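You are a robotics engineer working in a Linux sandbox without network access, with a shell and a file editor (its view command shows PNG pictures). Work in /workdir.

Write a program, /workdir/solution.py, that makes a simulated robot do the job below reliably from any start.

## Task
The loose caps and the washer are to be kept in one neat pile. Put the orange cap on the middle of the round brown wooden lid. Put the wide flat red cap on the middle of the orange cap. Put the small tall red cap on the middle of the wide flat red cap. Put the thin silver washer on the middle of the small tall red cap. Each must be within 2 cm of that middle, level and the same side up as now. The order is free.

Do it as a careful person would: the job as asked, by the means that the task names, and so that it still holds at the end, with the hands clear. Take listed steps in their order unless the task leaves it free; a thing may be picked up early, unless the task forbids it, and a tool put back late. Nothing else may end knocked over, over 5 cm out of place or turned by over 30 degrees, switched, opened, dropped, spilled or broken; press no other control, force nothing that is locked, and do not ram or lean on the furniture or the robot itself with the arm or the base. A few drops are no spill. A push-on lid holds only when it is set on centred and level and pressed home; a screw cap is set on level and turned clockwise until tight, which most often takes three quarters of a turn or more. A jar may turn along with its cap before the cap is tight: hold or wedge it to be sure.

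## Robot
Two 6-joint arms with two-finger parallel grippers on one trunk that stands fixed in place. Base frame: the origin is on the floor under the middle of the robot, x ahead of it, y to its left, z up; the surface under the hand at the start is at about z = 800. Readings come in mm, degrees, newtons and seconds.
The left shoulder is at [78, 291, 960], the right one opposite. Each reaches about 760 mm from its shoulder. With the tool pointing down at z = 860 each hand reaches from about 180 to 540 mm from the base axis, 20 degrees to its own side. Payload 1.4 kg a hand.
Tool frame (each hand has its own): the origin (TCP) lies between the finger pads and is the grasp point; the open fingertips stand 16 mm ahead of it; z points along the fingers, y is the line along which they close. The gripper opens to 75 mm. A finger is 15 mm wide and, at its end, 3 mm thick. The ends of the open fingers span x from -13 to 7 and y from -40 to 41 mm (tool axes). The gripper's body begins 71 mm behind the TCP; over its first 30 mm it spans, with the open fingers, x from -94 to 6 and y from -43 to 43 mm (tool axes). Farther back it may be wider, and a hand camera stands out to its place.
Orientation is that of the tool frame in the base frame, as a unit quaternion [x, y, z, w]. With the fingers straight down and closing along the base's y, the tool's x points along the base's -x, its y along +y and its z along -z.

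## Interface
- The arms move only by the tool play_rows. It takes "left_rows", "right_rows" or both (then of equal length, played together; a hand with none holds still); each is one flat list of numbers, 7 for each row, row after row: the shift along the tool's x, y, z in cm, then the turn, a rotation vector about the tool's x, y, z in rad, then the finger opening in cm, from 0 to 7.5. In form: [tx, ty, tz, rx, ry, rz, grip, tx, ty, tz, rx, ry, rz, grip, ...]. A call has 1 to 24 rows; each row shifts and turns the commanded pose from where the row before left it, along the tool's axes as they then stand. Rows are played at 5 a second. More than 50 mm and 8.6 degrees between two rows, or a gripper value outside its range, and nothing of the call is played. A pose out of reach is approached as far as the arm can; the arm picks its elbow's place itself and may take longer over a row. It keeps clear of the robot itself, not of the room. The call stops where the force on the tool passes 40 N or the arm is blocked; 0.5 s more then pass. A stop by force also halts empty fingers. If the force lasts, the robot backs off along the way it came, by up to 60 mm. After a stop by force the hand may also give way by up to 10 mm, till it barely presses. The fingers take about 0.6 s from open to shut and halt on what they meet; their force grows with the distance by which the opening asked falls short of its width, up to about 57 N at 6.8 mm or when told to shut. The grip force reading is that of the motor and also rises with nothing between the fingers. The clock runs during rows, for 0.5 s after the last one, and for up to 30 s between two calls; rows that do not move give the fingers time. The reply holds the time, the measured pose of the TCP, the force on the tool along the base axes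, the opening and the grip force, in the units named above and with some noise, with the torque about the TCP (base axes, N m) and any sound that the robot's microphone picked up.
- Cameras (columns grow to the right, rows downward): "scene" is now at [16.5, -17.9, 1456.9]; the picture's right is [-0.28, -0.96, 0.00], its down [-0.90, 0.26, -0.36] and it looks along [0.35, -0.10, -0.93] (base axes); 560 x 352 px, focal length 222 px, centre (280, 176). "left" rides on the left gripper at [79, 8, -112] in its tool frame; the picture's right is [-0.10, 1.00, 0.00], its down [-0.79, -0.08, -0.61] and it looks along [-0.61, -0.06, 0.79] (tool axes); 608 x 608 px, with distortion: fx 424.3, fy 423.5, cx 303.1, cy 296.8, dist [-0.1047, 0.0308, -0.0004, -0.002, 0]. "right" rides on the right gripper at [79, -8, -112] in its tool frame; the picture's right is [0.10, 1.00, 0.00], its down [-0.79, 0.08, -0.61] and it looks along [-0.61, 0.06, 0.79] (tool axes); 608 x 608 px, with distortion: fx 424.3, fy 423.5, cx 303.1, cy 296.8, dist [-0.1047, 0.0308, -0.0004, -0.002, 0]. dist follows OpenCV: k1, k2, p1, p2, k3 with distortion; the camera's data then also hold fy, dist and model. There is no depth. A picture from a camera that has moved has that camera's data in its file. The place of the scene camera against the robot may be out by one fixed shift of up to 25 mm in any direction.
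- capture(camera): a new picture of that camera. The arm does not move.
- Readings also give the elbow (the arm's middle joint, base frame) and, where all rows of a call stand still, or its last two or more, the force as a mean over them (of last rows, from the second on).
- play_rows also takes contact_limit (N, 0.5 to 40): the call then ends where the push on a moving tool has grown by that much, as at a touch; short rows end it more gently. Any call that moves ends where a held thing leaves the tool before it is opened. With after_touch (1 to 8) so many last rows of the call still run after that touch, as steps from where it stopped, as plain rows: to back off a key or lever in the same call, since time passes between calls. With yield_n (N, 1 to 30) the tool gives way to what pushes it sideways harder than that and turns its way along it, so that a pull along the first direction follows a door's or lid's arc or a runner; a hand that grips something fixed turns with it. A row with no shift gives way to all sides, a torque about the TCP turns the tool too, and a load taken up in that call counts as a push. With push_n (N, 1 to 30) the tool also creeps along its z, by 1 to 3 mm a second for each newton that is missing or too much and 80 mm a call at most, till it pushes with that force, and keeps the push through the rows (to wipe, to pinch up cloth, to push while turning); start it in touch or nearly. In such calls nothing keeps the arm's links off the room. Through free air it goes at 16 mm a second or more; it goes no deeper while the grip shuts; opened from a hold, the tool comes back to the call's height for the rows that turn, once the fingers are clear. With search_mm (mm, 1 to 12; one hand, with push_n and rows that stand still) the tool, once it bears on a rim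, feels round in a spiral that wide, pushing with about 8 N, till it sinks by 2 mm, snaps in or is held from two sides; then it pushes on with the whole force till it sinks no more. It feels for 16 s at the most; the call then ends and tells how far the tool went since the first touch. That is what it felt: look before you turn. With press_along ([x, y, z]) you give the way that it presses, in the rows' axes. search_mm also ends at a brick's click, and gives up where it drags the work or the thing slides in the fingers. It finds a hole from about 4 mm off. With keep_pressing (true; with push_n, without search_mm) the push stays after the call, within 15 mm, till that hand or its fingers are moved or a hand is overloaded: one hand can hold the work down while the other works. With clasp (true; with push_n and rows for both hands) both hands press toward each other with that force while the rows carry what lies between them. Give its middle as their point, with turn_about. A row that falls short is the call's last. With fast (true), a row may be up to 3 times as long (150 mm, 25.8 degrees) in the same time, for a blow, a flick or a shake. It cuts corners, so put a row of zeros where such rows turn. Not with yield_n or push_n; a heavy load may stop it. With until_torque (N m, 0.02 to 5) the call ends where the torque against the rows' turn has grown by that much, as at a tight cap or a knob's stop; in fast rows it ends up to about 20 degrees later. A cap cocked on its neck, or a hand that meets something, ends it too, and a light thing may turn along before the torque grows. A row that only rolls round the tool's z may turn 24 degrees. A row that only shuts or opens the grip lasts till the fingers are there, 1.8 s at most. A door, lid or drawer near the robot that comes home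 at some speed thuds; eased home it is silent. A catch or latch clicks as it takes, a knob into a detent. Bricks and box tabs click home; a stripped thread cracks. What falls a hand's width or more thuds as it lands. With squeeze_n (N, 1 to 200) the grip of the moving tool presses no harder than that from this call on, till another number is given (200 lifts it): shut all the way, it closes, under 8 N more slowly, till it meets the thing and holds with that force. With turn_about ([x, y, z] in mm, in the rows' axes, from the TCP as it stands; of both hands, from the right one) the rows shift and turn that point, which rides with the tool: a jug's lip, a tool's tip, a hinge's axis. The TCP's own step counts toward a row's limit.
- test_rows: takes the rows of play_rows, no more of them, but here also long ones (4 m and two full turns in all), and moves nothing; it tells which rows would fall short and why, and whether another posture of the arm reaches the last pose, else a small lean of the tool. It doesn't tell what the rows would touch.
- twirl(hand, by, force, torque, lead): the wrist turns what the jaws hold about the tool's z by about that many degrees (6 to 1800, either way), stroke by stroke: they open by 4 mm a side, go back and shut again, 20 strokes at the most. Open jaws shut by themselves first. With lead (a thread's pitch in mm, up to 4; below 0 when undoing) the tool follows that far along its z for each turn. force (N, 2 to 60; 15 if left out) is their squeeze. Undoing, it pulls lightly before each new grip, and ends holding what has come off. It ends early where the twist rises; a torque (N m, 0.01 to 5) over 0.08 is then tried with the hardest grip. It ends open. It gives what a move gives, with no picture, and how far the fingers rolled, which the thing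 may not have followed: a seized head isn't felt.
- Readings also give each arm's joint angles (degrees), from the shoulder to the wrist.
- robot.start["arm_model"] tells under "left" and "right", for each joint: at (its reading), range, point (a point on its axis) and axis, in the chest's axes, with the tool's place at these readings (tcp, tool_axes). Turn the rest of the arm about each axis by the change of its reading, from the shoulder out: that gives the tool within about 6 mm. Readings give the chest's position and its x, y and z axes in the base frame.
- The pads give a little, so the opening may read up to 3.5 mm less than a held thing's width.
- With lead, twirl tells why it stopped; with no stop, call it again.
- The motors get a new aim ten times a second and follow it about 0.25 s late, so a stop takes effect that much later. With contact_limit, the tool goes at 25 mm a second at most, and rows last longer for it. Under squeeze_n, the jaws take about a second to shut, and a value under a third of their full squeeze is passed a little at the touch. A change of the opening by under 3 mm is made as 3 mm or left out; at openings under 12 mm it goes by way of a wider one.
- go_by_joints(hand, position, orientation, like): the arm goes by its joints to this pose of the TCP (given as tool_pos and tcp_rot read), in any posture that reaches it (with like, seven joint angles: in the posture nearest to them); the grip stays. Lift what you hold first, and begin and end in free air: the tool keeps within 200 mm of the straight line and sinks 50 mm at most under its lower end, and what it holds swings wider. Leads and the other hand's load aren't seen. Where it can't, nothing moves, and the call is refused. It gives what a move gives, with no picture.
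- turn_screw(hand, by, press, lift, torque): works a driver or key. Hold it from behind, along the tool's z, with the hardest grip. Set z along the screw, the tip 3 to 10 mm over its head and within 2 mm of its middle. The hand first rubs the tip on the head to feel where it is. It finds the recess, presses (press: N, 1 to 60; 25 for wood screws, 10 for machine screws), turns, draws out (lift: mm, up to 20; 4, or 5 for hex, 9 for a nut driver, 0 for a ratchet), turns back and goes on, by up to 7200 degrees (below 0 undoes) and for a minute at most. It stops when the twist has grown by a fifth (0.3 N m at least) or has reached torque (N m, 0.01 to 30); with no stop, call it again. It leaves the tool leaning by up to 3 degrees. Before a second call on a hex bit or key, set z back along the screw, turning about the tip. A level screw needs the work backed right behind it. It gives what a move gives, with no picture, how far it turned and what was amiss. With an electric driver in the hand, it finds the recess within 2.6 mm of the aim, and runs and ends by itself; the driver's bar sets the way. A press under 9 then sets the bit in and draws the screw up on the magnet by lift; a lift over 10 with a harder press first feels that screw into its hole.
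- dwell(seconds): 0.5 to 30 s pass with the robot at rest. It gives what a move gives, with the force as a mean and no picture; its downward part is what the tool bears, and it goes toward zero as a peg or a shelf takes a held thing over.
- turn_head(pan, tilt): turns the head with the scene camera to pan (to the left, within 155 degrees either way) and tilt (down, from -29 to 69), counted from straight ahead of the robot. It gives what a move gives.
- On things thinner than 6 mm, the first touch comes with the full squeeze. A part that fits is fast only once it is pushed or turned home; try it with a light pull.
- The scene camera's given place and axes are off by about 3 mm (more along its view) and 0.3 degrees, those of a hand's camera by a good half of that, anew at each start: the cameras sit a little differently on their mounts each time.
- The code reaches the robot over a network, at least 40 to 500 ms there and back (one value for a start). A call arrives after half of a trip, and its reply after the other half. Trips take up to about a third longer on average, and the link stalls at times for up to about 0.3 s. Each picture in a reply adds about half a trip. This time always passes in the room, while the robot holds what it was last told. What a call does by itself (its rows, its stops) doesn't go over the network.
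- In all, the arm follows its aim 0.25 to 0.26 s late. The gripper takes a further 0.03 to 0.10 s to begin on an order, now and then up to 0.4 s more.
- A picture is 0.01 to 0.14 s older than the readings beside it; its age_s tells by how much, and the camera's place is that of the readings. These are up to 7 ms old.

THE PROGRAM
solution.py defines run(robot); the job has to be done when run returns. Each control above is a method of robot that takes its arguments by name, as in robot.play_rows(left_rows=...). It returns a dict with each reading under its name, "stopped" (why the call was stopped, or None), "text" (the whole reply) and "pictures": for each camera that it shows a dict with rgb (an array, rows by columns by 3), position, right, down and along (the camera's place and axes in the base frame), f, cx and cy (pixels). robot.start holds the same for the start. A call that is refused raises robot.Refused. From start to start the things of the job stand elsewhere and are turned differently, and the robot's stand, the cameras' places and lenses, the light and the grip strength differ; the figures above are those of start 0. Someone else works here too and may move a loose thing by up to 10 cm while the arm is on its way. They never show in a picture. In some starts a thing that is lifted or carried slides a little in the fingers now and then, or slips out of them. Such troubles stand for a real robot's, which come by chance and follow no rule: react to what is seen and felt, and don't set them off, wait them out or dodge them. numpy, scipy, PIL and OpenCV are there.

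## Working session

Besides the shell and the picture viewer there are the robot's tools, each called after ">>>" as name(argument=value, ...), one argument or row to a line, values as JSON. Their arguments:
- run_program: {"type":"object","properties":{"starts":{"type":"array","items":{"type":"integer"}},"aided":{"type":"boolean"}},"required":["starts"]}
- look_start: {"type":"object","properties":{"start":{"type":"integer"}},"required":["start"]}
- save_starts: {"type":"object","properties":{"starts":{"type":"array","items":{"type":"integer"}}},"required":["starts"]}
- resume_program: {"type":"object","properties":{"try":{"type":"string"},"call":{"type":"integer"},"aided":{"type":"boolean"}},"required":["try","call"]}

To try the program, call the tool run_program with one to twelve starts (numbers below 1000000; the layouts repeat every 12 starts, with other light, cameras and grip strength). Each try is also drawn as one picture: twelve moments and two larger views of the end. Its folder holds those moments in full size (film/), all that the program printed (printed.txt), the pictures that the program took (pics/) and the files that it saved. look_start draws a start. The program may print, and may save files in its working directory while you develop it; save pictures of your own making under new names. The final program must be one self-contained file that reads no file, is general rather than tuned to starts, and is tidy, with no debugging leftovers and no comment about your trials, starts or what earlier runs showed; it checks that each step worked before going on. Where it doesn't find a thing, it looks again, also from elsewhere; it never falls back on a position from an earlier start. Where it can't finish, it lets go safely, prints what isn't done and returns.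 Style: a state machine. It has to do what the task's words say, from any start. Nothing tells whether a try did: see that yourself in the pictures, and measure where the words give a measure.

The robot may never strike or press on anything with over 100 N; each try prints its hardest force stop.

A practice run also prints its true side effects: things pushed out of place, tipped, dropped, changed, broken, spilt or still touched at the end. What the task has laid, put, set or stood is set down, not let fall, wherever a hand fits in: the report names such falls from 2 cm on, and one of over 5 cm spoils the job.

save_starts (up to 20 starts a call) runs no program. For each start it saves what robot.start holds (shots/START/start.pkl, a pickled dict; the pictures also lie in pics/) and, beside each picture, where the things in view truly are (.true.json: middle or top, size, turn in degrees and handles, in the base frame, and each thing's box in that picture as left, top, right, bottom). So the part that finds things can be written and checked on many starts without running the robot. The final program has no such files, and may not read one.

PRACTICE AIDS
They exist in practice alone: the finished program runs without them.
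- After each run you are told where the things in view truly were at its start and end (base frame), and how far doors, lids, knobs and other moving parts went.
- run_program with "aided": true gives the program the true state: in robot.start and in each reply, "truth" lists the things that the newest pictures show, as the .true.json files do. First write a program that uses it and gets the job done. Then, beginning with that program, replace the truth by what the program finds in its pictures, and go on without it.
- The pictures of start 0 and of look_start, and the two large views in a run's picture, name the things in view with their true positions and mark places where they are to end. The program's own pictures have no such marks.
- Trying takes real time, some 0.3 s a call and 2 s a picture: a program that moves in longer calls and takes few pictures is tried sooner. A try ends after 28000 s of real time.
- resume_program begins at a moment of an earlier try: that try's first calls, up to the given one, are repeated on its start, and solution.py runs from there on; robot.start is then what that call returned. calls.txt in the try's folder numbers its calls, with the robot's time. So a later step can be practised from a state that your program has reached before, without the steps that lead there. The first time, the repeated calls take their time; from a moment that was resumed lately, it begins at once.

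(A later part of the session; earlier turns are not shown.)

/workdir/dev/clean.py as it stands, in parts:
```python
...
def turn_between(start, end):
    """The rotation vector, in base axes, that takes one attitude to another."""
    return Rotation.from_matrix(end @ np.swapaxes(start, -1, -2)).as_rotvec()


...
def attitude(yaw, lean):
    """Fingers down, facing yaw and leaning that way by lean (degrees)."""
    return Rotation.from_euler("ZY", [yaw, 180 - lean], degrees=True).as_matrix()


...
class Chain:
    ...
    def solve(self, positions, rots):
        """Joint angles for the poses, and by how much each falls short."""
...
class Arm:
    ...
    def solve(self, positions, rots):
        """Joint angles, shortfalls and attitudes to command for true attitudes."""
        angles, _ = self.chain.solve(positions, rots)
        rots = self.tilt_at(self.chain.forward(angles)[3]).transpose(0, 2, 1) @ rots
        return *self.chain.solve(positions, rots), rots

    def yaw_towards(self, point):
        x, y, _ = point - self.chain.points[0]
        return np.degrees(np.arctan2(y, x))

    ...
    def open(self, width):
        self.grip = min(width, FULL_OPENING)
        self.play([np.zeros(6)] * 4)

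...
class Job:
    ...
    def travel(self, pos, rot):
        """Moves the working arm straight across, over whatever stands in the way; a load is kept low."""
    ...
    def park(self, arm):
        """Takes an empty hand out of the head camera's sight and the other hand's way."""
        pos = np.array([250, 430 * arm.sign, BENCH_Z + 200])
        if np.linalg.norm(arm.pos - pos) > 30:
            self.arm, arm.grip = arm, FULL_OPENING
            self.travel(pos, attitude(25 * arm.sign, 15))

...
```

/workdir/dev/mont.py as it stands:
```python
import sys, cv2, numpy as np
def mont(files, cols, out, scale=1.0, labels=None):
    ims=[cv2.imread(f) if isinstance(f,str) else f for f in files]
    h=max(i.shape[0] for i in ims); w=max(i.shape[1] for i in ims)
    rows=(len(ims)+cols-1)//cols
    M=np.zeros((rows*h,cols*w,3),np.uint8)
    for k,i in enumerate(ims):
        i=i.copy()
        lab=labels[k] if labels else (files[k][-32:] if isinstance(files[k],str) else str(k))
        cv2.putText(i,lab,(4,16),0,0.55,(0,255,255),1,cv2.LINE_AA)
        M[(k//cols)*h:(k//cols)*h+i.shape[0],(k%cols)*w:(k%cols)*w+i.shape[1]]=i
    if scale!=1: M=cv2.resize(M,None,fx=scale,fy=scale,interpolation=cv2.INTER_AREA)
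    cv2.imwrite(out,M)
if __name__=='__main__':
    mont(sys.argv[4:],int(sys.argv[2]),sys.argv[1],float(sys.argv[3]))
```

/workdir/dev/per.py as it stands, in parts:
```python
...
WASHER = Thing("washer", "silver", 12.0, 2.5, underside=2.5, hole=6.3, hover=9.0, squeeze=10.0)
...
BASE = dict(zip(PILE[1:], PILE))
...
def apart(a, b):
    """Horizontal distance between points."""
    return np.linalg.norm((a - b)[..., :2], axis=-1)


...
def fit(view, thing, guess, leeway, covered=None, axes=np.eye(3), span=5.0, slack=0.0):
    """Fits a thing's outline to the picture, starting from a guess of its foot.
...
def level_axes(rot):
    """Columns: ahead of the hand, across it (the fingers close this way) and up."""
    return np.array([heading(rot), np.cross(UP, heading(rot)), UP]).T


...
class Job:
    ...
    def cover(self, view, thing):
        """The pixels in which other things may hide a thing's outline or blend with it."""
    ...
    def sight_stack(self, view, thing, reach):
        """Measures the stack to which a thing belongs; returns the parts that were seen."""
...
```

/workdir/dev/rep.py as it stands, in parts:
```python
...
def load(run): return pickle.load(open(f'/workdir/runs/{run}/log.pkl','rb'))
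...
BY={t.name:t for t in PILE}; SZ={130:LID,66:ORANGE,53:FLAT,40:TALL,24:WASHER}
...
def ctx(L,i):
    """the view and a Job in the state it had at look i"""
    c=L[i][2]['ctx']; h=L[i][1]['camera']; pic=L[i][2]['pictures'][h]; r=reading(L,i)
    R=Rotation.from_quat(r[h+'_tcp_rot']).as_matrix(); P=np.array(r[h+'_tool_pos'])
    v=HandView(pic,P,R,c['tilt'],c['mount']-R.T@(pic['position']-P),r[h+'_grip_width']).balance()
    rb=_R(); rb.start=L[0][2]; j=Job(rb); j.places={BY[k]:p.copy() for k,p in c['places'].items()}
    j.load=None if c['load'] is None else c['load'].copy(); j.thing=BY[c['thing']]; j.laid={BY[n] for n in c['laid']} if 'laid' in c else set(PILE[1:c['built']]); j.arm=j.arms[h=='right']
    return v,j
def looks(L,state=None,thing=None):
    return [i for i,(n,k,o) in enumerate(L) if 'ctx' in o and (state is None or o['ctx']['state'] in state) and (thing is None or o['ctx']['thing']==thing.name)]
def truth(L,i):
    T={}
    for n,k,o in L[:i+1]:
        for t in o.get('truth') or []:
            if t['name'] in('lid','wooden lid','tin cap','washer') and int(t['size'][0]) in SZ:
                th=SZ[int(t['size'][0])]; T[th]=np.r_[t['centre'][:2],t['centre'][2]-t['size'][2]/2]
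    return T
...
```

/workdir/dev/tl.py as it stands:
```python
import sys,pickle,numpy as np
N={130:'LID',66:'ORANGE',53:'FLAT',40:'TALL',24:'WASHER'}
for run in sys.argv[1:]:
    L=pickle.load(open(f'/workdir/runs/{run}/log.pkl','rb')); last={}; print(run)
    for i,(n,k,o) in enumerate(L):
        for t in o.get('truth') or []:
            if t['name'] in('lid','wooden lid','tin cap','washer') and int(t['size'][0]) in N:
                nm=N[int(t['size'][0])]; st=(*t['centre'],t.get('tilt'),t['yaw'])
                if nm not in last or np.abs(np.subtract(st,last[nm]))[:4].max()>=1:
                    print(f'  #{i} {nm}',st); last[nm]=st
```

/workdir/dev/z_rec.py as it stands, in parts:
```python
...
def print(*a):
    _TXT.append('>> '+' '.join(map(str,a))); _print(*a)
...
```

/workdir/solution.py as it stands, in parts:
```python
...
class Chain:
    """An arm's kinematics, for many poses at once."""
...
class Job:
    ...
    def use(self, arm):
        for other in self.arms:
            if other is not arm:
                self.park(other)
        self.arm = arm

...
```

```bash
cd /workdir; sed -n '/#44 /,/#72 /p' runs/014_start210/trace.txt | cut -c1-230; sed -n '/#60 /,/#74 /p' runs/014_start211/trace.txt | grep -v "   err" | cut -c1-130
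```

```text
  #44 t70.9 r n2 [276.6, -251.5, 827.4] w 22.8 gf 10.6 Fz -3.5 
      err [-0.7  0.  -0.2] [ 0.2  0.1 -0. ] 
  #45 capture {'camera': 'right'}
    fit washer [ 276.  -252.3  809.2] d [-0.4 -0.6 -2.3] 0.81 0.99
    load [ 1.1 -0.2 18.2]
== GRASP -> CARRY [washer]
  #46 t72.6 r n3 [277.6, -251.6, 848.0] w 22.8 gf 11.1 Fz -1.7 
      err [ 1.  -0.1 -0.8] [ 0. -0. -0.] 
== CARRY -> SET_DOWN [washer]
  #47 t75.3 r n6 [306.1, -201.4, 848.7] w 0.0 gf 0.1 Fz 0.2 ['stopped in row 6 (right hand): the held thing left the tool; the commanded pose is now the measured one']
>> washer: stopped in row 6 (right hand): the held thing left the tool
  #48 t77.0 r n4 [306.1, -201.5, 848.7] w 40.0 gf 0.0 Fz -0.7 
  #49 t78.7 r n5 [305.5, -201.9, 887.0] w 40.0 gf 0.0 Fz -2.4 
      err [-0.6 -0.4 -1.7] [-0.1  0.2  0. ] 
== RECOVER -> SURVEY [washer]
  #50 t83.6 r n21 [250.3, -430.1, 999.8] w 75.0 gf 0.0 Fz -1.9 
      err [ 0.3 -0.1 -0.2] [ 0.4  0.2 -0.1] 
  #51 turn_head {'pan': 0, 'tilt': 60}
  #52 capture {'camera': 'scene'}
== SURVEY -> CHOOSE [washer]
== CHOOSE -> APPROACH [washer]
    plan None
    plan None
>> washer: it is out of reach
== APPROACH -> SURVEY [washer]
  #53 turn_head {'pan': 0, 'tilt': 60}
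  #54 capture {'camera': 'scene'}
== SURVEY -> CHOOSE [washer]
== CHOOSE -> APPROACH [washer]
    plan None
    plan None
>> washer: it is out of reach
== APPROACH -> SURVEY [washer]
  #55 turn_head {'pan': 0, 'tilt': 60}
  #56 capture {'camera': 'scene'}
== SURVEY -> CHOOSE [washer]
== CHOOSE -> SEARCH [washer]
  #57 t98.7 r n14 [221.1, -235.3, 987.1] w 75.0 gf 0.0 Fz 2.1 
      err [-0.4  0.1 -0.8] [-0.4 -0.1 -0.2] 
  #58 capture {'camera': 'right'}
    fit wooden [305.5  -9.9 792.6] d [ 8.5 11.1 -7.4] 0.81 1.00
    stack wooden lid seen ['wooden lid']
    fit tall [ 309.6 -203.   796.9] d [ 0.6  1.  -3.1] 0.94 0.94
    stack small tall red cap seen ['small tall red cap']
    fit washer [ 301.9 -211.6  819.2] d [1.9 1.1 0.5] 1.00 1.00
== SEARCH -> CHOOSE [washer]
== CHOOSE -> INSPECT [washer]
  #59 t100.9 r n6 [247.7, -229.9, 905.7] w 75.0 gf 0.0 Fz 0.6 ["right hand out of reach, approached as far as the arm can: row 5 (row 5: the arm would meet the robot's body; "]
>> washer: the arm did not get where it was sent
  #60 t104.9 r n4 [247.0, -230.4, 904.0] w 38.9 gf 0.0 Fz 0.6 
  #61 t106.6 r n5 [247.4, -230.4, 946.3] w 38.9 gf 0.0 Fz -2.3 
      err [0.4 0.  2.3] [ 0.3 -0.4 -0.1] 
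== RECOVER -> SURVEY [washer]
  #62 t110.1 r n14 [249.4, -430.1, 999.2] w 74.9 gf 0.1 Fz -3.7 
      err [-0.6 -0.1 -0.8] [ 0.1  0.2 -0.2] 
  #63 turn_head {'pan': 0, 'tilt': 60}
  #64 capture {'camera': 'scene'}
== SURVEY -> CHOOSE [washer]
== CHOOSE -> INSPECT [washer]
  #65 t114.2 r n13 [252.2, -292.7, 914.7] w 74.9 gf 0.1 Fz 1.7 ["right hand out of reach, approached as far as the arm can: row 9 (row 9: the arm would meet the robot's body; "]
>> washer: the arm did not get where it was sent
  #66 t117.7 r n4 [252.0, -292.6, 913.9] w 40.9 gf 0.1 Fz 1.1 
  #67 t119.4 r n5 [252.3, -292.8, 955.6] w 40.9 gf 0.1 Fz -1.5 
      err [ 0.3 -0.2  1.7] [ 0.  -0.9  0.1] 
== RECOVER -> SURVEY [washer]
  #68 t121.9 r n9 [249.9, -430.5, 998.9] w 74.9 gf 0.0 Fz -3.1 
      err [-0.1 -0.5 -1.1] [-0.   0.1  0.1] 
  #69 turn_head {'pan': 0, 'tilt': 60}
  #70 capture {'camera': 'scene'}
== SURVEY -> CHOOSE [washer]
== CHOOSE -> INSPECT [washer]
  #71 t126.2 r n13 [252.8, -285.0, 910.8] w 74.9 gf 0.2 Fz -0.8 ["right hand out of reach, approached as far as the arm can: row 9 (row 9: the arm would meet the robot's body; "]
>> washer: the arm did not get where it was sent
  #72 t129.7 r n4 [253.0, -285.5, 910.0] w 40.9 gf 0.1 Fz 1.6 
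  #60 t75.8 r n2 [402.2, -83.4, 849.6] w 0.0 gf 12.2 Fz 0.3 
>> washer: it slipped out of the fingers
  #61 t77.4 r n4 [402.3, -83.3, 849.4] w 39.9 gf 0.1 Fz 0.2 
  #62 t79.0 r n5 [401.5, -83.7, 887.0] w 39.9 gf 0.0 Fz -1.9 
== RECOVER -> SURVEY [washer]
  #63 t83.5 r n19 [249.4, -430.8, 998.0] w 75.0 gf 0.0 Fz -3.3 
  #64 turn_head {'pan': 0, 'tilt': 60}
  #65 capture {'camera': 'scene'}
== SURVEY -> CHOOSE [washer]
== CHOOSE -> APPROACH [washer]
    plan right lean 0 yaw -33.2 goal [402.  -99.  821.9] small tall red cap
  #66 t91.1 r n16 [396.8, -155.9, 924.1] w 39.0 gf 0.1 Fz -1.3 
  #67 capture {'camera': 'right'}
    stack wooden lid seen []
    stack orange cap seen []
    fit tall [403.5 -83.6 800.1] d [1.5 0.4 0.1] 0.86 0.86
    stack small tall red cap seen ['small tall red cap']
    fit washer [408.3 -96.5 821.6] d [ 0.4  2.7 -0.4] 1.00 1.00
== APPROACH -> CHOOSE [washer]
== CHOOSE -> INSPECT [washer]
  #68 t96.2 r n21 [365.2, -121.1, 879.4] w 75.0 gf 0.0 Fz 1.4 
  #69 capture {'camera': 'right'}
    fit tall [402.3 -79.8 804.8] d [ 13.5  12.4 -16.8] 0.81 0.94
    stack washer seen ['small tall red cap']
  #70 t98.9 r n9 [385.2, -152.0, 862.2] w 75.0 gf 0.0 Fz 2.1 
  #71 capture {'camera': 'right'}
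    fit tall [404.4 -83.  804.3] d [-0.8 -0.2 -0.5] 0.72 0.85
    stack washer seen ['small tall red cap']
  #72 t103.0 r n16 [370.3, -121.8, 862.8] w 75.0 gf 0.1 Fz 2.3 
  #73 capture {'camera': 'right'}
    fit tall [403.1 -80.7 804.5] d [ 1.7 -0.7  0.3] 0.68 0.83
    stack washer seen ['small tall red cap']
>> washer: it is not where it was put
== INSPECT -> SURVEY [washer]
  #74 t107.7 r n19 [250.8, -431.3, 998.4] w 75.0 gf 0.1 Fz -3.3 
```

```bash
cd /workdir; sed -n '/#80 /,/#120 /p' runs/014_start202/trace.txt | grep -v "   err" | cut -c1-120; python3 dev/tl.py 014_start202 | grep "ORANGE" | sed -n 4,22p
```

```text
  #80 t123.7 r n11 [319.7, 53.5, 913.9] w 0.0 gf 45.1 Fz -0.7 
>> orange cap: it slipped out of the fingers
  #81 t125.6 r n4 [319.6, 53.7, 915.3] w 75.0 gf 0.0 Fz -1.4 
  #82 t127.3 r n5 [319.3, 54.5, 952.0] w 75.0 gf 0.1 Fz -1.7 
== RECOVER -> SURVEY [orange cap]
  #83 t132.8 r n24 [247.2, -431.8, 998.1] w 75.0 gf 0.1 Fz -2.9 
  #84 turn_head {'pan': 0, 'tilt': 60}
  #85 capture {'camera': 'scene'}
== SURVEY -> CHOOSE [orange cap]
== CHOOSE -> INSPECT [washer]
  #86 t138.7 r n18 [418.3, -137.0, 880.2] w 75.0 gf 0.1 Fz 1.4 
  #87 capture {'camera': 'right'}
    fit tall [ 460.9 -116.1  797.8] d [ 2.5  0.2 -0.4] 0.82 1.00
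    fit washer [ 462.3 -114.9  819.6] d [ 0.2  2.  -0.1] 1.00 1.00
    stack washer seen ['small tall red cap', 'washer']
== INSPECT -> CHOOSE [washer]
== CHOOSE -> APPROACH [orange cap]
    plan left lean 15 yaw -21.2 goal [333.  63. 838.] wooden lid
  #88 t144.3 r n18 [250.9, -428.7, 999.1] w 75.0 gf 0.0 Fz -4.2 
  #89 t149.0 l n20 [444.7, 63.8, 965.3] w 75.0 gf 0.0 Fz -2.6 
  #90 capture {'camera': 'left'}
    stack wooden lid seen []
    fit orange [407.  53. 800.] d [0. 0. 0.] 0.00 0.00
>> orange cap: it is not where it was
== APPROACH -> SURVEY [orange cap]
  #91 t154.1 l n20 [249.5, 428.9, 997.2] w 75.0 gf 0.1 Fz -2.6 
  #92 turn_head {'pan': 0, 'tilt': 60}
  #93 capture {'camera': 'scene'}
== SURVEY -> CHOOSE [orange cap]
== CHOOSE -> INSPECT [washer]
  #94 t160.1 r n18 [418.1, -136.8, 879.9] w 75.0 gf 0.0 Fz 2.5 
  #95 capture {'camera': 'right'}
    fit tall [ 461.1 -116.8  797.8] d [0.2 2.4 0.1] 0.83 1.00
    fit washer [ 462.6 -115.5  819.6] d [ 0.1  2.  -0.1] 1.00 1.00
    stack washer seen ['small tall red cap', 'washer']
== INSPECT -> CHOOSE [washer]
== CHOOSE -> APPROACH [orange cap]
    plan left lean 15 yaw -21.2 goal [333.  63. 838.] wooden lid
  #96 t165.6 r n18 [248.9, -430.4, 995.8] w 75.0 gf 0.0 Fz -2.8 
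  #97 t171.0 l n23 [414.1, -19.3, 965.6] w 75.0 gf 0.0 Fz -5.4 
  #98 capture {'camera': 'left'}
    stack wooden lid seen []
    fit orange [410.1   2.4 837.7] d [12.6 -2.1 -0.3] 0.22 0.28
    fit orange [436.9   5.3 794.4] d [ 5.9  0.3 -5.6] 0.99 0.99
  #99 t172.9 l n4 [428.1, 9.6, 896.3] w 75.0 gf 0.2 Fz 2.5 
  #100 capture {'camera': 'left'}
    tilt True [ 0.2 -3.7  0.1] mount [ 1.4 -1.7  0.2]
    fit orange [448.6   5.1 795. ] d [1.7 1.8 0.5] 0.85 0.87
    plan left lean 15 yaw -22.2 goal [333.  63. 838.] wooden lid
== APPROACH -> GRASP [orange cap]
  #101 t175.5 l n4 [447.5, 6.6, 870.1] w 75.0 gf 0.0 Fz -1.6 
  #102 capture {'camera': 'left'}
    fit orange [448.4   5.2 796.5] d [2.7 0.1 1.6] 0.88 0.93
  #103 t177.3 l n4 [447.9, 3.9, 848.2] w 75.0 gf 0.2 Fz 1.3 
  #104 t178.8 l n4 [447.8, 6.5, 826.5] w 75.0 gf 0.0 Fz 1.3 
  #105 t181.3 l n6 [447.5, 7.0, 825.2] w 62.4 gf 7.8 Fz 2.7 
  #106 t182.4 l n2 [445.8, 8.9, 837.2] w 62.3 gf 8.0 Fz -2.7 
  #107 capture {'camera': 'left'}
    fit orange [449.7   7.6 802.6] d [ 2.9 -1.1 -5.9] 0.51 0.80
    load [ 4.5  0.  34.6]
== GRASP -> CARRY [orange cap]
  #108 t186.5 l n14 [329.5, 65.1, 917.5] w 62.3 gf 7.4 Fz -3.2 
  #109 capture {'camera': 'left'}
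    fit orange [335.   60.  876.5] d [ 1.9 -1.9 -6.5] 0.51 0.77
    load [ 3.6 -0.1 41.5]
    fit wooden [323.2  59.1 799.5] d [ 6.2 -2.9 -0.5] 0.53 1.00
    stack wooden lid seen ['wooden lid']
== CARRY -> SET_DOWN [orange cap]
  #110 t188.2 l n3 [319.7, 63.8, 894.1] w 62.3 gf 8.0 Fz -0.5 
  #111 capture {'camera': 'left'}
    fit orange [326.8  57.  849.4] d [ 1.4 -1.5 -3.8] 0.54 0.72
    load [ 2.6 -0.3 45.7]
    fit wooden [325.   57.3 798.3] d [-7.1  4.3 -1.2] 0.64 1.00
    stack wooden lid seen ['wooden lid']
  #112 t189.6 l n2 [317.8, 63.3, 884.0] w 62.3 gf 7.8 Fz 1.5 
  #113 t190.4 l n1 [317.5, 63.2, 880.5] w 62.3 gf 7.5 Fz 1.5 
  #114 t191.3 l n1 [316.6, 63.6, 877.5] w 62.3 gf 7.5 Fz 2.0 
  #115 t192.2 l n1 [316.4, 63.6, 873.5] w 62.3 gf 7.6 Fz 1.1 
  #116 t193.1 l n1 [317.0, 63.4, 871.0] w 62.3 gf 8.2 Fz 0.9 
  #117 t193.9 l n1 [316.6, 63.5, 867.5] w 62.3 gf 7.7 Fz 2.4 
>> orange cap: it did not come to rest where it should
  #118 t195.0 l n2 [316.2, 63.9, 880.5] w 62.3 gf 7.6 Fz -3.7 
== RECOVER -> CARRY [orange cap]
  #119 t198.8 l n15 [469.2, 5.0, 888.0] w 62.3 gf 7.6 Fz 2.1 
  #120 capture {'camera': 'left'}
  #77 ORANGE (446.0, -2.0, 895.0, 0, -62.0)
  #78 ORANGE (445.0, -2.0, 823.0, 0, -62.0)
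  #105 ORANGE (446.0, -1.0, 823.0, 0, -62.0)
  #106 ORANGE (444.0, 1.0, 834.0, 1, -62.0)
  #108 ORANGE (329.0, 59.0, 915.0, 0, -80.0)
  #110 ORANGE (319.0, 58.0, 892.0, 1, -80.0)
  #112 ORANGE (317.0, 57.0, 881.0, 1, -80.0)
  #113 ORANGE (317.0, 57.0, 878.0, 1, -80.0)
  #114 ORANGE (316.0, 58.0, 875.0, 1, -80.0)
  #115 ORANGE (316.0, 58.0, 871.0, 1, -80.0)
  #116 ORANGE (317.0, 58.0, 868.0, 1, -80.0)
  #117 ORANGE (316.0, 58.0, 865.0, 1, -80.0)
  #118 ORANGE (316.0, 58.0, 877.0, 1, -80.0)
  #119 ORANGE (467.0, -3.0, 885.0, 1, -75.0)
  #121 ORANGE (459.0, 7.0, 846.0, 1, -75.0)
  #123 ORANGE (458.0, 7.0, 852.0, 1, -75.0)
  #125 ORANGE (462.0, 4.0, 853.0, 1, -75.0)
  #126 ORANGE (461.0, 5.0, 848.0, 1, -75.0)
  #127 ORANGE (460.0, 5.0, 848.0, 0, -75.0)
```

```bash
cd /workdir/dev; cat > t23.py <<'E'
from rep import *
import glob,collections
res=collections.defaultdict(lambda:collections.defaultdict(list))
for run in sorted(glob.glob('/workdir/runs/014_*')+glob.glob('/workdir/runs/011_*')):
    run=run.split('/')[-1]; L=load(run); seq=[]
    for i in looks(L):
        c=L[i][2]['ctx']
        if c['load'] is None: seq=[]; continue
        if c['state']=='grasp': seq=[]
        seq.append(i); th=BY[c['thing']]
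        if c['state']!='set_down' or len(seq)!=(2 if th is WASHER else 3) or BASE[th].name not in c['places']: continue
        T=truth(L,i)
        if apart(T[th],T[BASE[th]])>15: continue
        V=[ctx(L,k) for k in seq]; v,j=V[-1]; l0=V[0][1].load
        if not j.sight_stack(v,BASE[th],30): continue
        def run_(anch,lee,ell=0):
            l=l0.copy()
            for w,jj in V:
                jj.load=l; ax=level_axes(w.tool_rot); g=w.tool_pos+w.tool_rot@(l0 if anch else l)
                s=fit(w,th,g,lee,jj.cover(w,th),ax,span=8,slack=th.give)
                if s.good: l=(s.foot-w.tool_pos)@w.tool_rot
            return l
        for k,l in dict(none=l0,now=run_(0,(4,1.5,4)),anch=run_(1,(4,1.5,4)),anch2=run_(1,(2,1.5,2)),anch1=run_(1,(3,1.5,1))).items():
            res[th.name][k].append(((v.tool_pos+v.tool_rot@l-j.places[BASE[th]])-(T[th]-T[BASE[th]]))@level_axes(v.tool_rot))
for n,r in res.items():
    for k,e in r.items(): e=np.array(e); print(f'{n[:10]:10} {k:6}',len(e),'mean',e.mean(0),'sd',e.std(0),'max',np.abs(e).max(0))
E
python3 t23.py
```

```text
orange cap none   17 mean [ 1.6 -0.4  0.3] sd [1.2 0.7 1. ] max [4.  2.3 2.2]
orange cap now    17 mean [ 3.7  0.  -2.3] sd [2.6 0.6 4.2] max [12.   1.4 17.9]
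orange cap anch   17 mean [ 2.7 -0.1 -0.8] sd [1.2 0.6 1.1] max [5.  1.3 3.1]
orange cap anch2  17 mean [ 2.2 -0.2 -0.3] sd [1.1 0.6 0.9] max [4.2 1.3 2.2]
orange cap anch1  17 mean [ 2.1 -0.2  0. ] sd [1.1 0.6 0.9] max [4.3 1.3 1.9]
wide flat  none   16 mean [0.9 0.9 3.2] sd [1.1 0.6 1.8] max [2.4 2.1 7.6]
wide flat  now    16 mean [ 1.1  0.3 -1.4] sd [0.4 0.4 0.5] max [1.9 0.9 2.5]
wide flat  anch   16 mean [ 0.9  0.4 -1.2] sd [0.4 0.4 0.5] max [1.8 0.9 2.3]
wide flat  anch2  16 mean [ 0.5  0.4 -0.6] sd [0.7 0.4 0.7] max [1.5 0.9 1.6]
wide flat  anch1  16 mean [-0.5  0.5  1.2] sd [0.8 0.3 1.9] max [2.2 1.  7.6]
washer     none   16 mean [-0.1 -0.3  2.3] sd [0.6 0.6 2.4] max [1.5 1.4 6.5]
washer     now    16 mean [-0.3 -0.1  1. ] sd [0.9 0.5 2. ] max [2.2 0.9 5.1]
washer     anch   16 mean [-0.6 -0.1  1.6] sd [0.7 0.5 1.5] max [1.5 0.9 3.9]
washer     anch2  16 mean [-0.7 -0.1  1.7] sd [0.9 0.5 1.5] max [1.9 0.9 4.3]
washer     anch1  16 mean [-0.9 -0.1  2.1] sd [1.3 0.5 2.1] max [3.1 0.9 5.7]
small tall none   12 mean [-1.6 -0.6  3.4] sd [1.1 0.4 1.2] max [3.4 1.6 5.6]
small tall now    12 mean [-2.1 -0.2  2.2] sd [0.8 0.4 0.5] max [3.4 0.8 3. ]
small tall anch   12 mean [-2.3 -0.3  2.4] sd [0.9 0.4 0.6] max [3.9 1.  3.4]
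small tall anch2  12 mean [-2.3 -0.3  2.5] sd [0.9 0.4 0.6] max [3.8 1.  3.4]
small tall anch1  12 mean [-3.1 -0.3  3.1] sd [1.2 0.4 1. ] max [5.5 1.  5.1]
```

```bash
cd /workdir; cp solution.py /tmp/sol_keep.py; cat dev/clean.py > solution.py; cat >> solution.py <<'E'


def run(robot):
    import pickle
    j=Job(robot); j.park(j.arms[0]); arm=j.arms[1]; j.arm=arm
    j.travel(np.array([380,-200,950.]),attitude(10,10))
    rng=np.random.default_rng(0); out=[]
    P0,R0=arm.pos,arm.read_rot
    while len(out)<600:
        p=rng.uniform((180,-400,815),(350,150,1020)); yo=rng.uniform(-90,90); lean=rng.uniform(0,40)
        R=attitude(arm.yaw_towards(p)+yo,lean)
        ang,short=arm.chain.solve(p[None],R[None])
        if short[0]>1 or np.hypot(*(p-R[:,2]*150)[:2])>330: continue
        rows=[float(x) for x in np.r_[(p-P0)@R0/10,turn_between(R0,R)@R0,7.5]]
        o=robot.test_rows(right_rows=rows); out.append((p,R,yo,lean,ang[0],{k:v for k,v in o.items() if k!='pictures'}))
    pickle.dump((dict(robot.start),out),open('probe.pkl','wb')); print(out[0][-1])
E
```

```text
(no output)
```

>>> run_program(
  starts=[6],
  aided=true,
)

```text
start 6: the program ran to its end; ended at 67 s after 602 calls; force stops 0; side effects: none; picture: runs/015_start6/film.png
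truly, at the start (base frame, mm): lid middle [500.0, -150.0, 823.0], turned -90.0 degrees; wooden lid middle [307.0, -19.0, 819.0], turned -47.0 degrees; tin cap middle [440.0, 100.0, 806.0], turned -90.0 degrees; lid middle [480.0, -10.0, 811.0], turned -90.0 degrees; washer middle [274.0, -252.0, 801.0], turned 147.0 degrees; brake pad middle [538.0, -455.0, 806.0], turned -120.0 degrees; screwdriver middle [581.0, -316.0, 810.0], turned 150.0 degrees; flanged cup middle [711.0, -165.0, 905.0], turned -82.0 degrees; oily cotton waste middle [639.0, 173.0, 819.0]; valve body middle [710.0, -165.0, 841.0], turned -70.0 degrees; brake pad middle [665.0, -428.0, 806.0], turned 173.0 degrees
truly, at the end (base frame, mm): lid middle [500.0, -150.0, 823.0], turned -90.0 degrees; wooden lid middle [307.0, -19.0, 819.0], turned -47.0 degrees; tin cap middle [440.0, 100.0, 806.0], turned -90.0 degrees; lid middle [480.0, -10.0, 811.0], turned -90.0 degrees; washer middle [274.0, -252.0, 801.0], turned 147.0 degrees; screwdriver middle [581.0, -316.0, 810.0], turned 150.0 degrees; brake pad middle [538.0, -455.0, 806.0], turned -120.0 degrees; flanged cup middle [711.0, -165.0, 905.0], turned -82.0 degrees; valve body middle [710.0, -165.0, 841.0], turned -70.0 degrees; brake pad middle [665.0, -428.0, 806.0], turned 173.0 degrees; pale cotton waste middle [616.0, 374.0, 825.0]; brake pad middle [672.0, -492.0, 806.0], turned -168.0 degrees
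{'stopped': None, 'text': 'every row is in reach', 'every row is in reach': '', 'truth': [{'name': 'lid', 'centre': [500.0, -150.0, 823.0], 'size': [66.0, 66.0, 46.0], 'yaw': -90.0, 'tilt': 0, 'foot_top_z': [800.0, 845.0]}, {'name': 'wooden lid', 'centre': [307.0, -19.0, 819.0], 'size': [130.0, 130.0, 38.0], 'yaw': -47.0, 'tilt': 0, 'foot_top_z': [800.0, 838.0]}, {'name': 'tin cap', 'centre': [440.0, 100.0, 806.0], 'size': [53.0, 53.0, 12.0], 'yaw': -90.0, 'tilt': 0, 'foot_top_z': [800.0, 812.0]}, {'name': 'lid', 'centre': [480.0, -10.0, 811.0], 'size': [40.0, 40.0, 22.0], 'yaw': -90.0, 'tilt': 0, 'foot_top_z': [800.0, 822.0]}, {'name': 'washer', 'centre': [274.0, -252.0, 801.0], 'size': [24.0, 24.0, 3.0], 'yaw': 147.0, 'tilt': 0, 'foot_top_z': [800.0, 803.0]}, {'name': 'screwdriver', 'centre': [581.0, -316.0, 810.0], 'size': [246.0, 21.0, 24.0], 'yaw': 150.0, 'tilt': 30, 'foot_top_z': [794.0, 827.0]}, {'name': 'brake pad', 'centre': [538.0, -455.0, 806.0], 'size': [144.0, 48.0, 12.0], 'yaw': -120.0, 'tilt': 0, 'foot_top_z': [800.0, 812.0]}, {'name': 'flanged cup', 'centre': [711.0, -165.0, 905.0], 'size': [128.0, 104.0, 56.0], 'yaw': -82.0, 'tilt': 7, 'foot_top_z': [869.0, 941.0]}, {'name': 'valve body', 'centre': [710.0, -165.0, 841.0], 'size': [96.0, 102.0, 86.0], 'yaw': -70.0, 'tilt': 7, 'foot_top_z': [792.0, 890.0]}, {'name': 'brake pad', 'centre': [665.0, -428.0, 806.0], 'size': [144.0, 48.0, 12.0], 'yaw': 173.0, 'tilt': 0, 'foot_top_z': [800.0, 812.0]}, {'name': 'pale cotton waste', 'centre': [616.0, 374.0, 825.0], 'corners': [[697.0, 397.0, 812.0], [663.0, 448.0, 813.0], [516.0, 397.0, 813.0], [577.0, 295.0, 814.0]], 'top_z': 866.0}, {'name': 'brake pad', 'centre': [672.0, -492.0, 806.0], 'size': [144.0, 48.0, 12.0], 'yaw': -168.0, 'tilt': 0, 'foot_top_z': [800.0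, 812.0]}]}
```

```bash
cd /workdir; cp /tmp/sol_keep.py solution.py; cd dev; python3 - <<'E'
from rep import *
import collections,re
st,out=pickle.load(open('/workdir/runs/015_start6/probe.pkl','rb'))
print(collections.Counter(re.sub(r'[-\d.]+','#',o[-1]['text'])[:170] for o in out).most_common(8))
bad=np.array(['body' in o[-1]['text'] for o in out]); ok=np.array([o[-1]['text'].startswith('every') for o in out])
A=np.degrees([o[4] for o in out]); P=np.array([o[0] for o in out]); R=np.array([o[1] for o in out])
ch=Chain(st,'right'); print(ch.points)
for k in range(6): print(k,np.percentile(A[bad,k],[0,5,25,50,75,95,100]),np.percentile(A[ok,k],[0,5,25,50,75,95,100]))
import matplotlib; matplotlib.use('Agg'); import matplotlib.pyplot as plt
f,ax=plt.subplots(2,2,figsize=(12,10)); C=P+R@np.array([79,-8,-112.]); W=P-R[:,:,2]*200
for a,(x,y,t) in zip(ax.flat,[(A[:,1],A[:,2],'shoulder vs elbow'),(C[:,1],C[:,0],'camera y,x'),(W[:,1],W[:,0],'wrist y,x'),(apart(C,ch.points[0]),C[:,2],'camera r,z')]):
    a.plot(x[ok],y[ok],'g.'); a.plot(x[bad],y[bad],'rx'); a.set_title(t)
plt.tight_layout(); plt.savefig('/tmp/m.png',dpi=80)
E
```

```text
[('every row is in reach', 551), ("right hand would fall short: row # (row #: the arm would meet the robot's body; short by # mm and # degrees; no clear posture reaches the last pose from here; it does wit", 30), ("right hand would fall short: row # (row #: the arm would meet the robot's body; short by # mm and # degrees; no clear posture reaches the last pose from here)", 19)]
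[[  60.1 -299.9  919.2]
 [  79.5 -295.2  960.1]
 [ 123.2 -284.6 1220.3]
 [ 367.5 -225.7 1242.4]
 [ 406.2 -216.4 1168.6]
 [ 367.9 -225.4 1133.1]]
0 [-0.4 12.3 24.2 45.3 64.4 74.4 78.9] [ 0.5 26.  42.3 53.3 61.5 70.5 77.2]
1 [-61.4 -53.3 -25.3  -5.6  10.2  35.3  44.8] [-52.6 -26.9  -7.   11.4  27.   44.1  69.5]
2 [ 75.9  88.1 120.8 142.6 153.  161.5 166.8] [ 22.2  60.   86.3 106.5 122.8 140.3 162.6]
3 [ 1.4 12.7 29.  35.5 43.  57.2 62.1] [-2.4 20.5 40.2 54.2 67.3 81.2 88. ]
4 [ 50.5  60.1  84.   88.7  98.8 122.2 126.8] [ 50.7  64.1  84.3  93.9 106.8 123.1 129.3]
5 [-86.7 -77.8 -39.5 -11.7  22.8  66.1  92.8] [-97.3 -77.7 -27.6  19.   54.6  89.  116.2]Traceback (most recent call last):
  File "<stdin>", line 9, in <module>
ModuleNotFoundError: No module named 'matplotlib'
```

View /tmp/m.png

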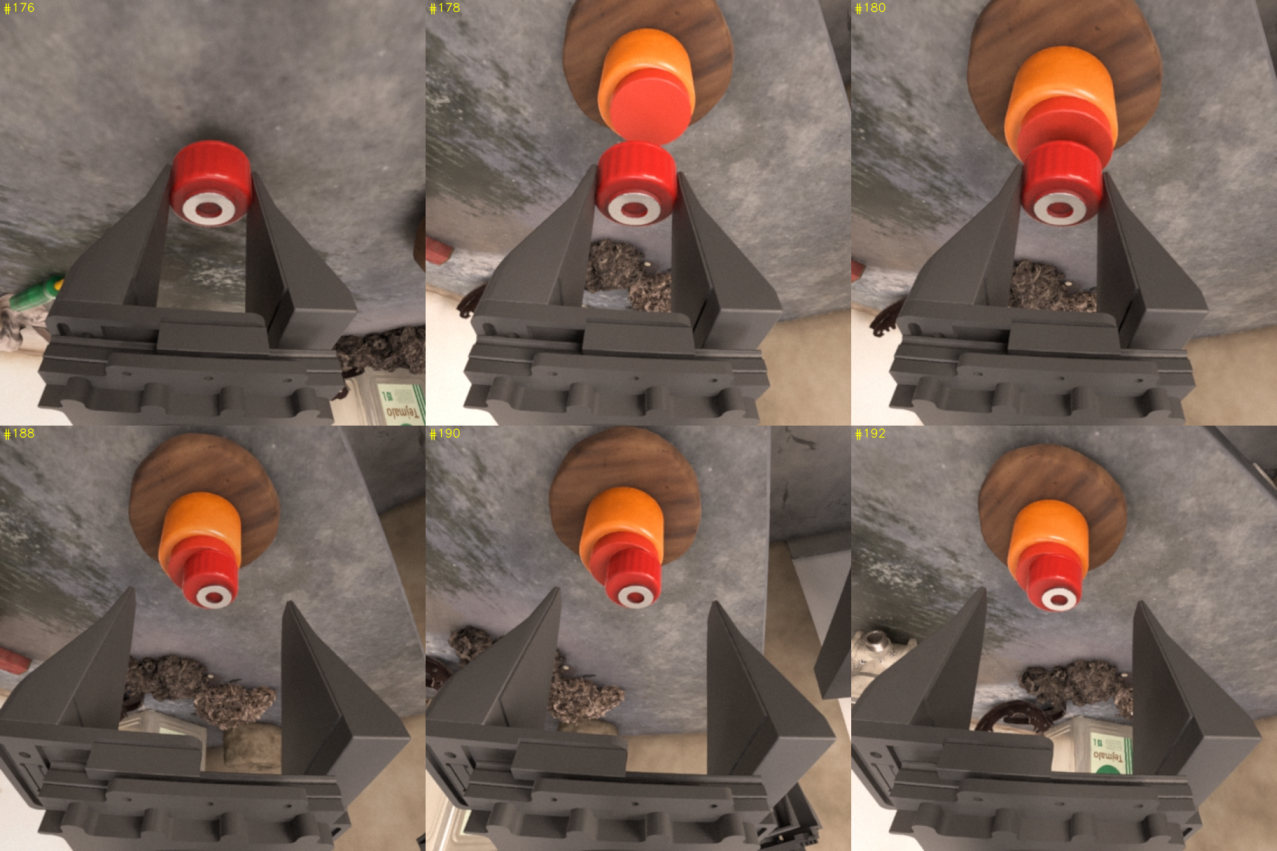

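```bash
cd /workdir; wc -l dev/*.py | tail -40; cat dev/build.sh; cat dev/a_head.py
```

```text
   353 dev/b_vision.py
   289 dev/c_arm.py
  1287 dev/clean.py
    26 dev/colors.py
    16 dev/common.py
   544 dev/d_job.py
    32 dev/kin.py
    15 dev/mont.py
  1287 dev/per.py
    48 dev/rep.py
    15 dev/sl.py
    14 dev/st.py
    16 dev/t1.py
    10 dev/t10.py
    18 dev/t11.py
    15 dev/t12.py
    21 dev/t13.py
     8 dev/t14.py
    27 dev/t15.py
    16 dev/t16.py
    10 dev/t17.py
    15 dev/t18.py
    26 dev/t19.py
    18 dev/t2.py
    30 dev/t20.py
    13 dev/t21.py
    14 dev/t22.py
    26 dev/t23.py
    16 dev/t3.py
    16 dev/t4.py
    29 dev/t5.py
     9 dev/t6.py
    21 dev/t7.py
    18 dev/t8.py
    11 dev/t9.py
    10 dev/tl.py
   111 dev/vis.py
    19 dev/z_fault.py
    53 dev/z_rec.py
  4623 total
cd /workdir
cat dev/a_head.py dev/b_vision.py dev/c_arm.py dev/d_job.py > dev/clean.py
cp dev/clean.py dev/per.py
if [ "$1" = clean ]; then cp dev/clean.py solution.py; else cat dev/clean.py dev/z_rec.py > solution.py; fi
python3 -c "import ast;ast.parse(open('solution.py').read())"
"""Pile three caps and a washer on the wooden lid.

The head camera says roughly where things are. The camera on the working hand
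then measures each thing against the fingers, because the arm's own readings
are some millimetres and degrees off. A state machine picks, carries, sets down
and inspects one thing after the other, and looks again after any mishap.

The washer can only be held by its thin edge and must not turn over, so it is
never lifted high: the tall cap is set down beside it, the washer is laid on
the cap there, and the two go on the pile together.

Units are millimetres and the base frame, unless a name says otherwise.
A thing's place is its "foot": the middle of its underside.
"""
from collections import Counter, defaultdict
from contextlib import suppress
from dataclasses import dataclass
from enum import Enum, auto
from functools import partial

import cv2
import numpy as np
from scipy.ndimage import map_coordinates
from scipy.optimize import least_squares
from scipy.spatial import cKDTree
from scipy.spatial.transform import Rotation

UP = np.array([0.0, 0.0, 1.0])
BENCH_Z = 800.0
WORK_MIDDLE = np.array([425.0, 0.0, BENCH_Z])
WORK_REACH = (245.0, 450.0)      # things are looked for this far around the middle
SPOT_REACH = (125.0, 330.0)      # and may be put down this far around it
SIDES = {"left": 1, "right": -1}
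FULL_OPENING = 75.0


# ------------------------------------------------------------------ the things

@dataclass(frozen=True)
class Thing:
    """An upright round thing, and how it is to be handled."""
    name: str
    colour: str
    radius: float
    height: float
    bevel: float = 0.0        # rounding of the upper edge
    underside: float = 0.0    # height from which its outline shows
    hole: float = 0.0         # radius of the hole in its middle
    roughness: float = 0.15   # how far the outline strays from a circle
    tip_height: float = 0.0   # fingertips over the bench when it is gripped there
    hover: float = 14.0       # height over its goal at which it is lined up
    margin: float = 8.0       # room between each open finger and the thing
    squeeze: float = 18.0     # grip force in newtons
    give: float = 0.2         # how far that force bends its outline

    @property
    def opening(self):
        return min(FULL_OPENING, 2 * (self.radius + self.margin))

    @property
    def profile(self):
        """Rows of (radius, height) along the wall, from below."""
        wall = np.linspace(self.underside, self.height - self.bevel, 7)[:-1]
        arc = np.linspace(0, np.pi / 2, 5)
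        return np.r_[np.c_[np.full_like(wall, self.radius), wall],
                     np.c_[self.radius + self.bevel * (np.cos(arc) - 1),
                           self.height + self.bevel * (np.sin(arc) - 1)]]


LID = Thing("wooden lid", "wood", 64.5, 38.0, bevel=4.0, underside=10.0, roughness=2.0)
ORANGE = Thing("orange cap", "orange", 32.8, 45.0, bevel=5.5, tip_height=14.0, squeeze=11.0, give=1.0)
FLAT = Thing("wide flat red cap", "red", 26.0, 12.3, bevel=1.0, margin=9.0)
TALL = Thing("small tall red cap", "red", 19.65, 21.9, bevel=2.2, tip_height=3.5, margin=9.0)
WASHER = Thing("washer", "silver", 12.0, 2.5, underside=2.5, hole=6.3, hover=9.0, squeeze=10.0)
PILE = (LID, ORANGE, FLAT, TALL, WASHER)
BASE = dict(zip(PILE[1:], PILE))
ORDER = (WASHER, ORANGE, FLAT, TALL)


def unit(vectors):
    return vectors / np.linalg.norm(vectors, axis=-1, keepdims=True)


def turn(rotation_vector):
    return Rotation.from_rotvec(rotation_vector).as_matrix()


def turn_between(start, end):
    """The rotation vector, in base axes, that takes one attitude to another."""
    return Rotation.from_matrix(end @ np.swapaxes(start, -1, -2)).as_rotvec()


def apart(a, b):
    """Horizontal distance between points."""
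    return np.linalg.norm((a - b)[..., :2], axis=-1)


def on_bench(foot):
    return foot[2] < BENCH_Z + 11
```

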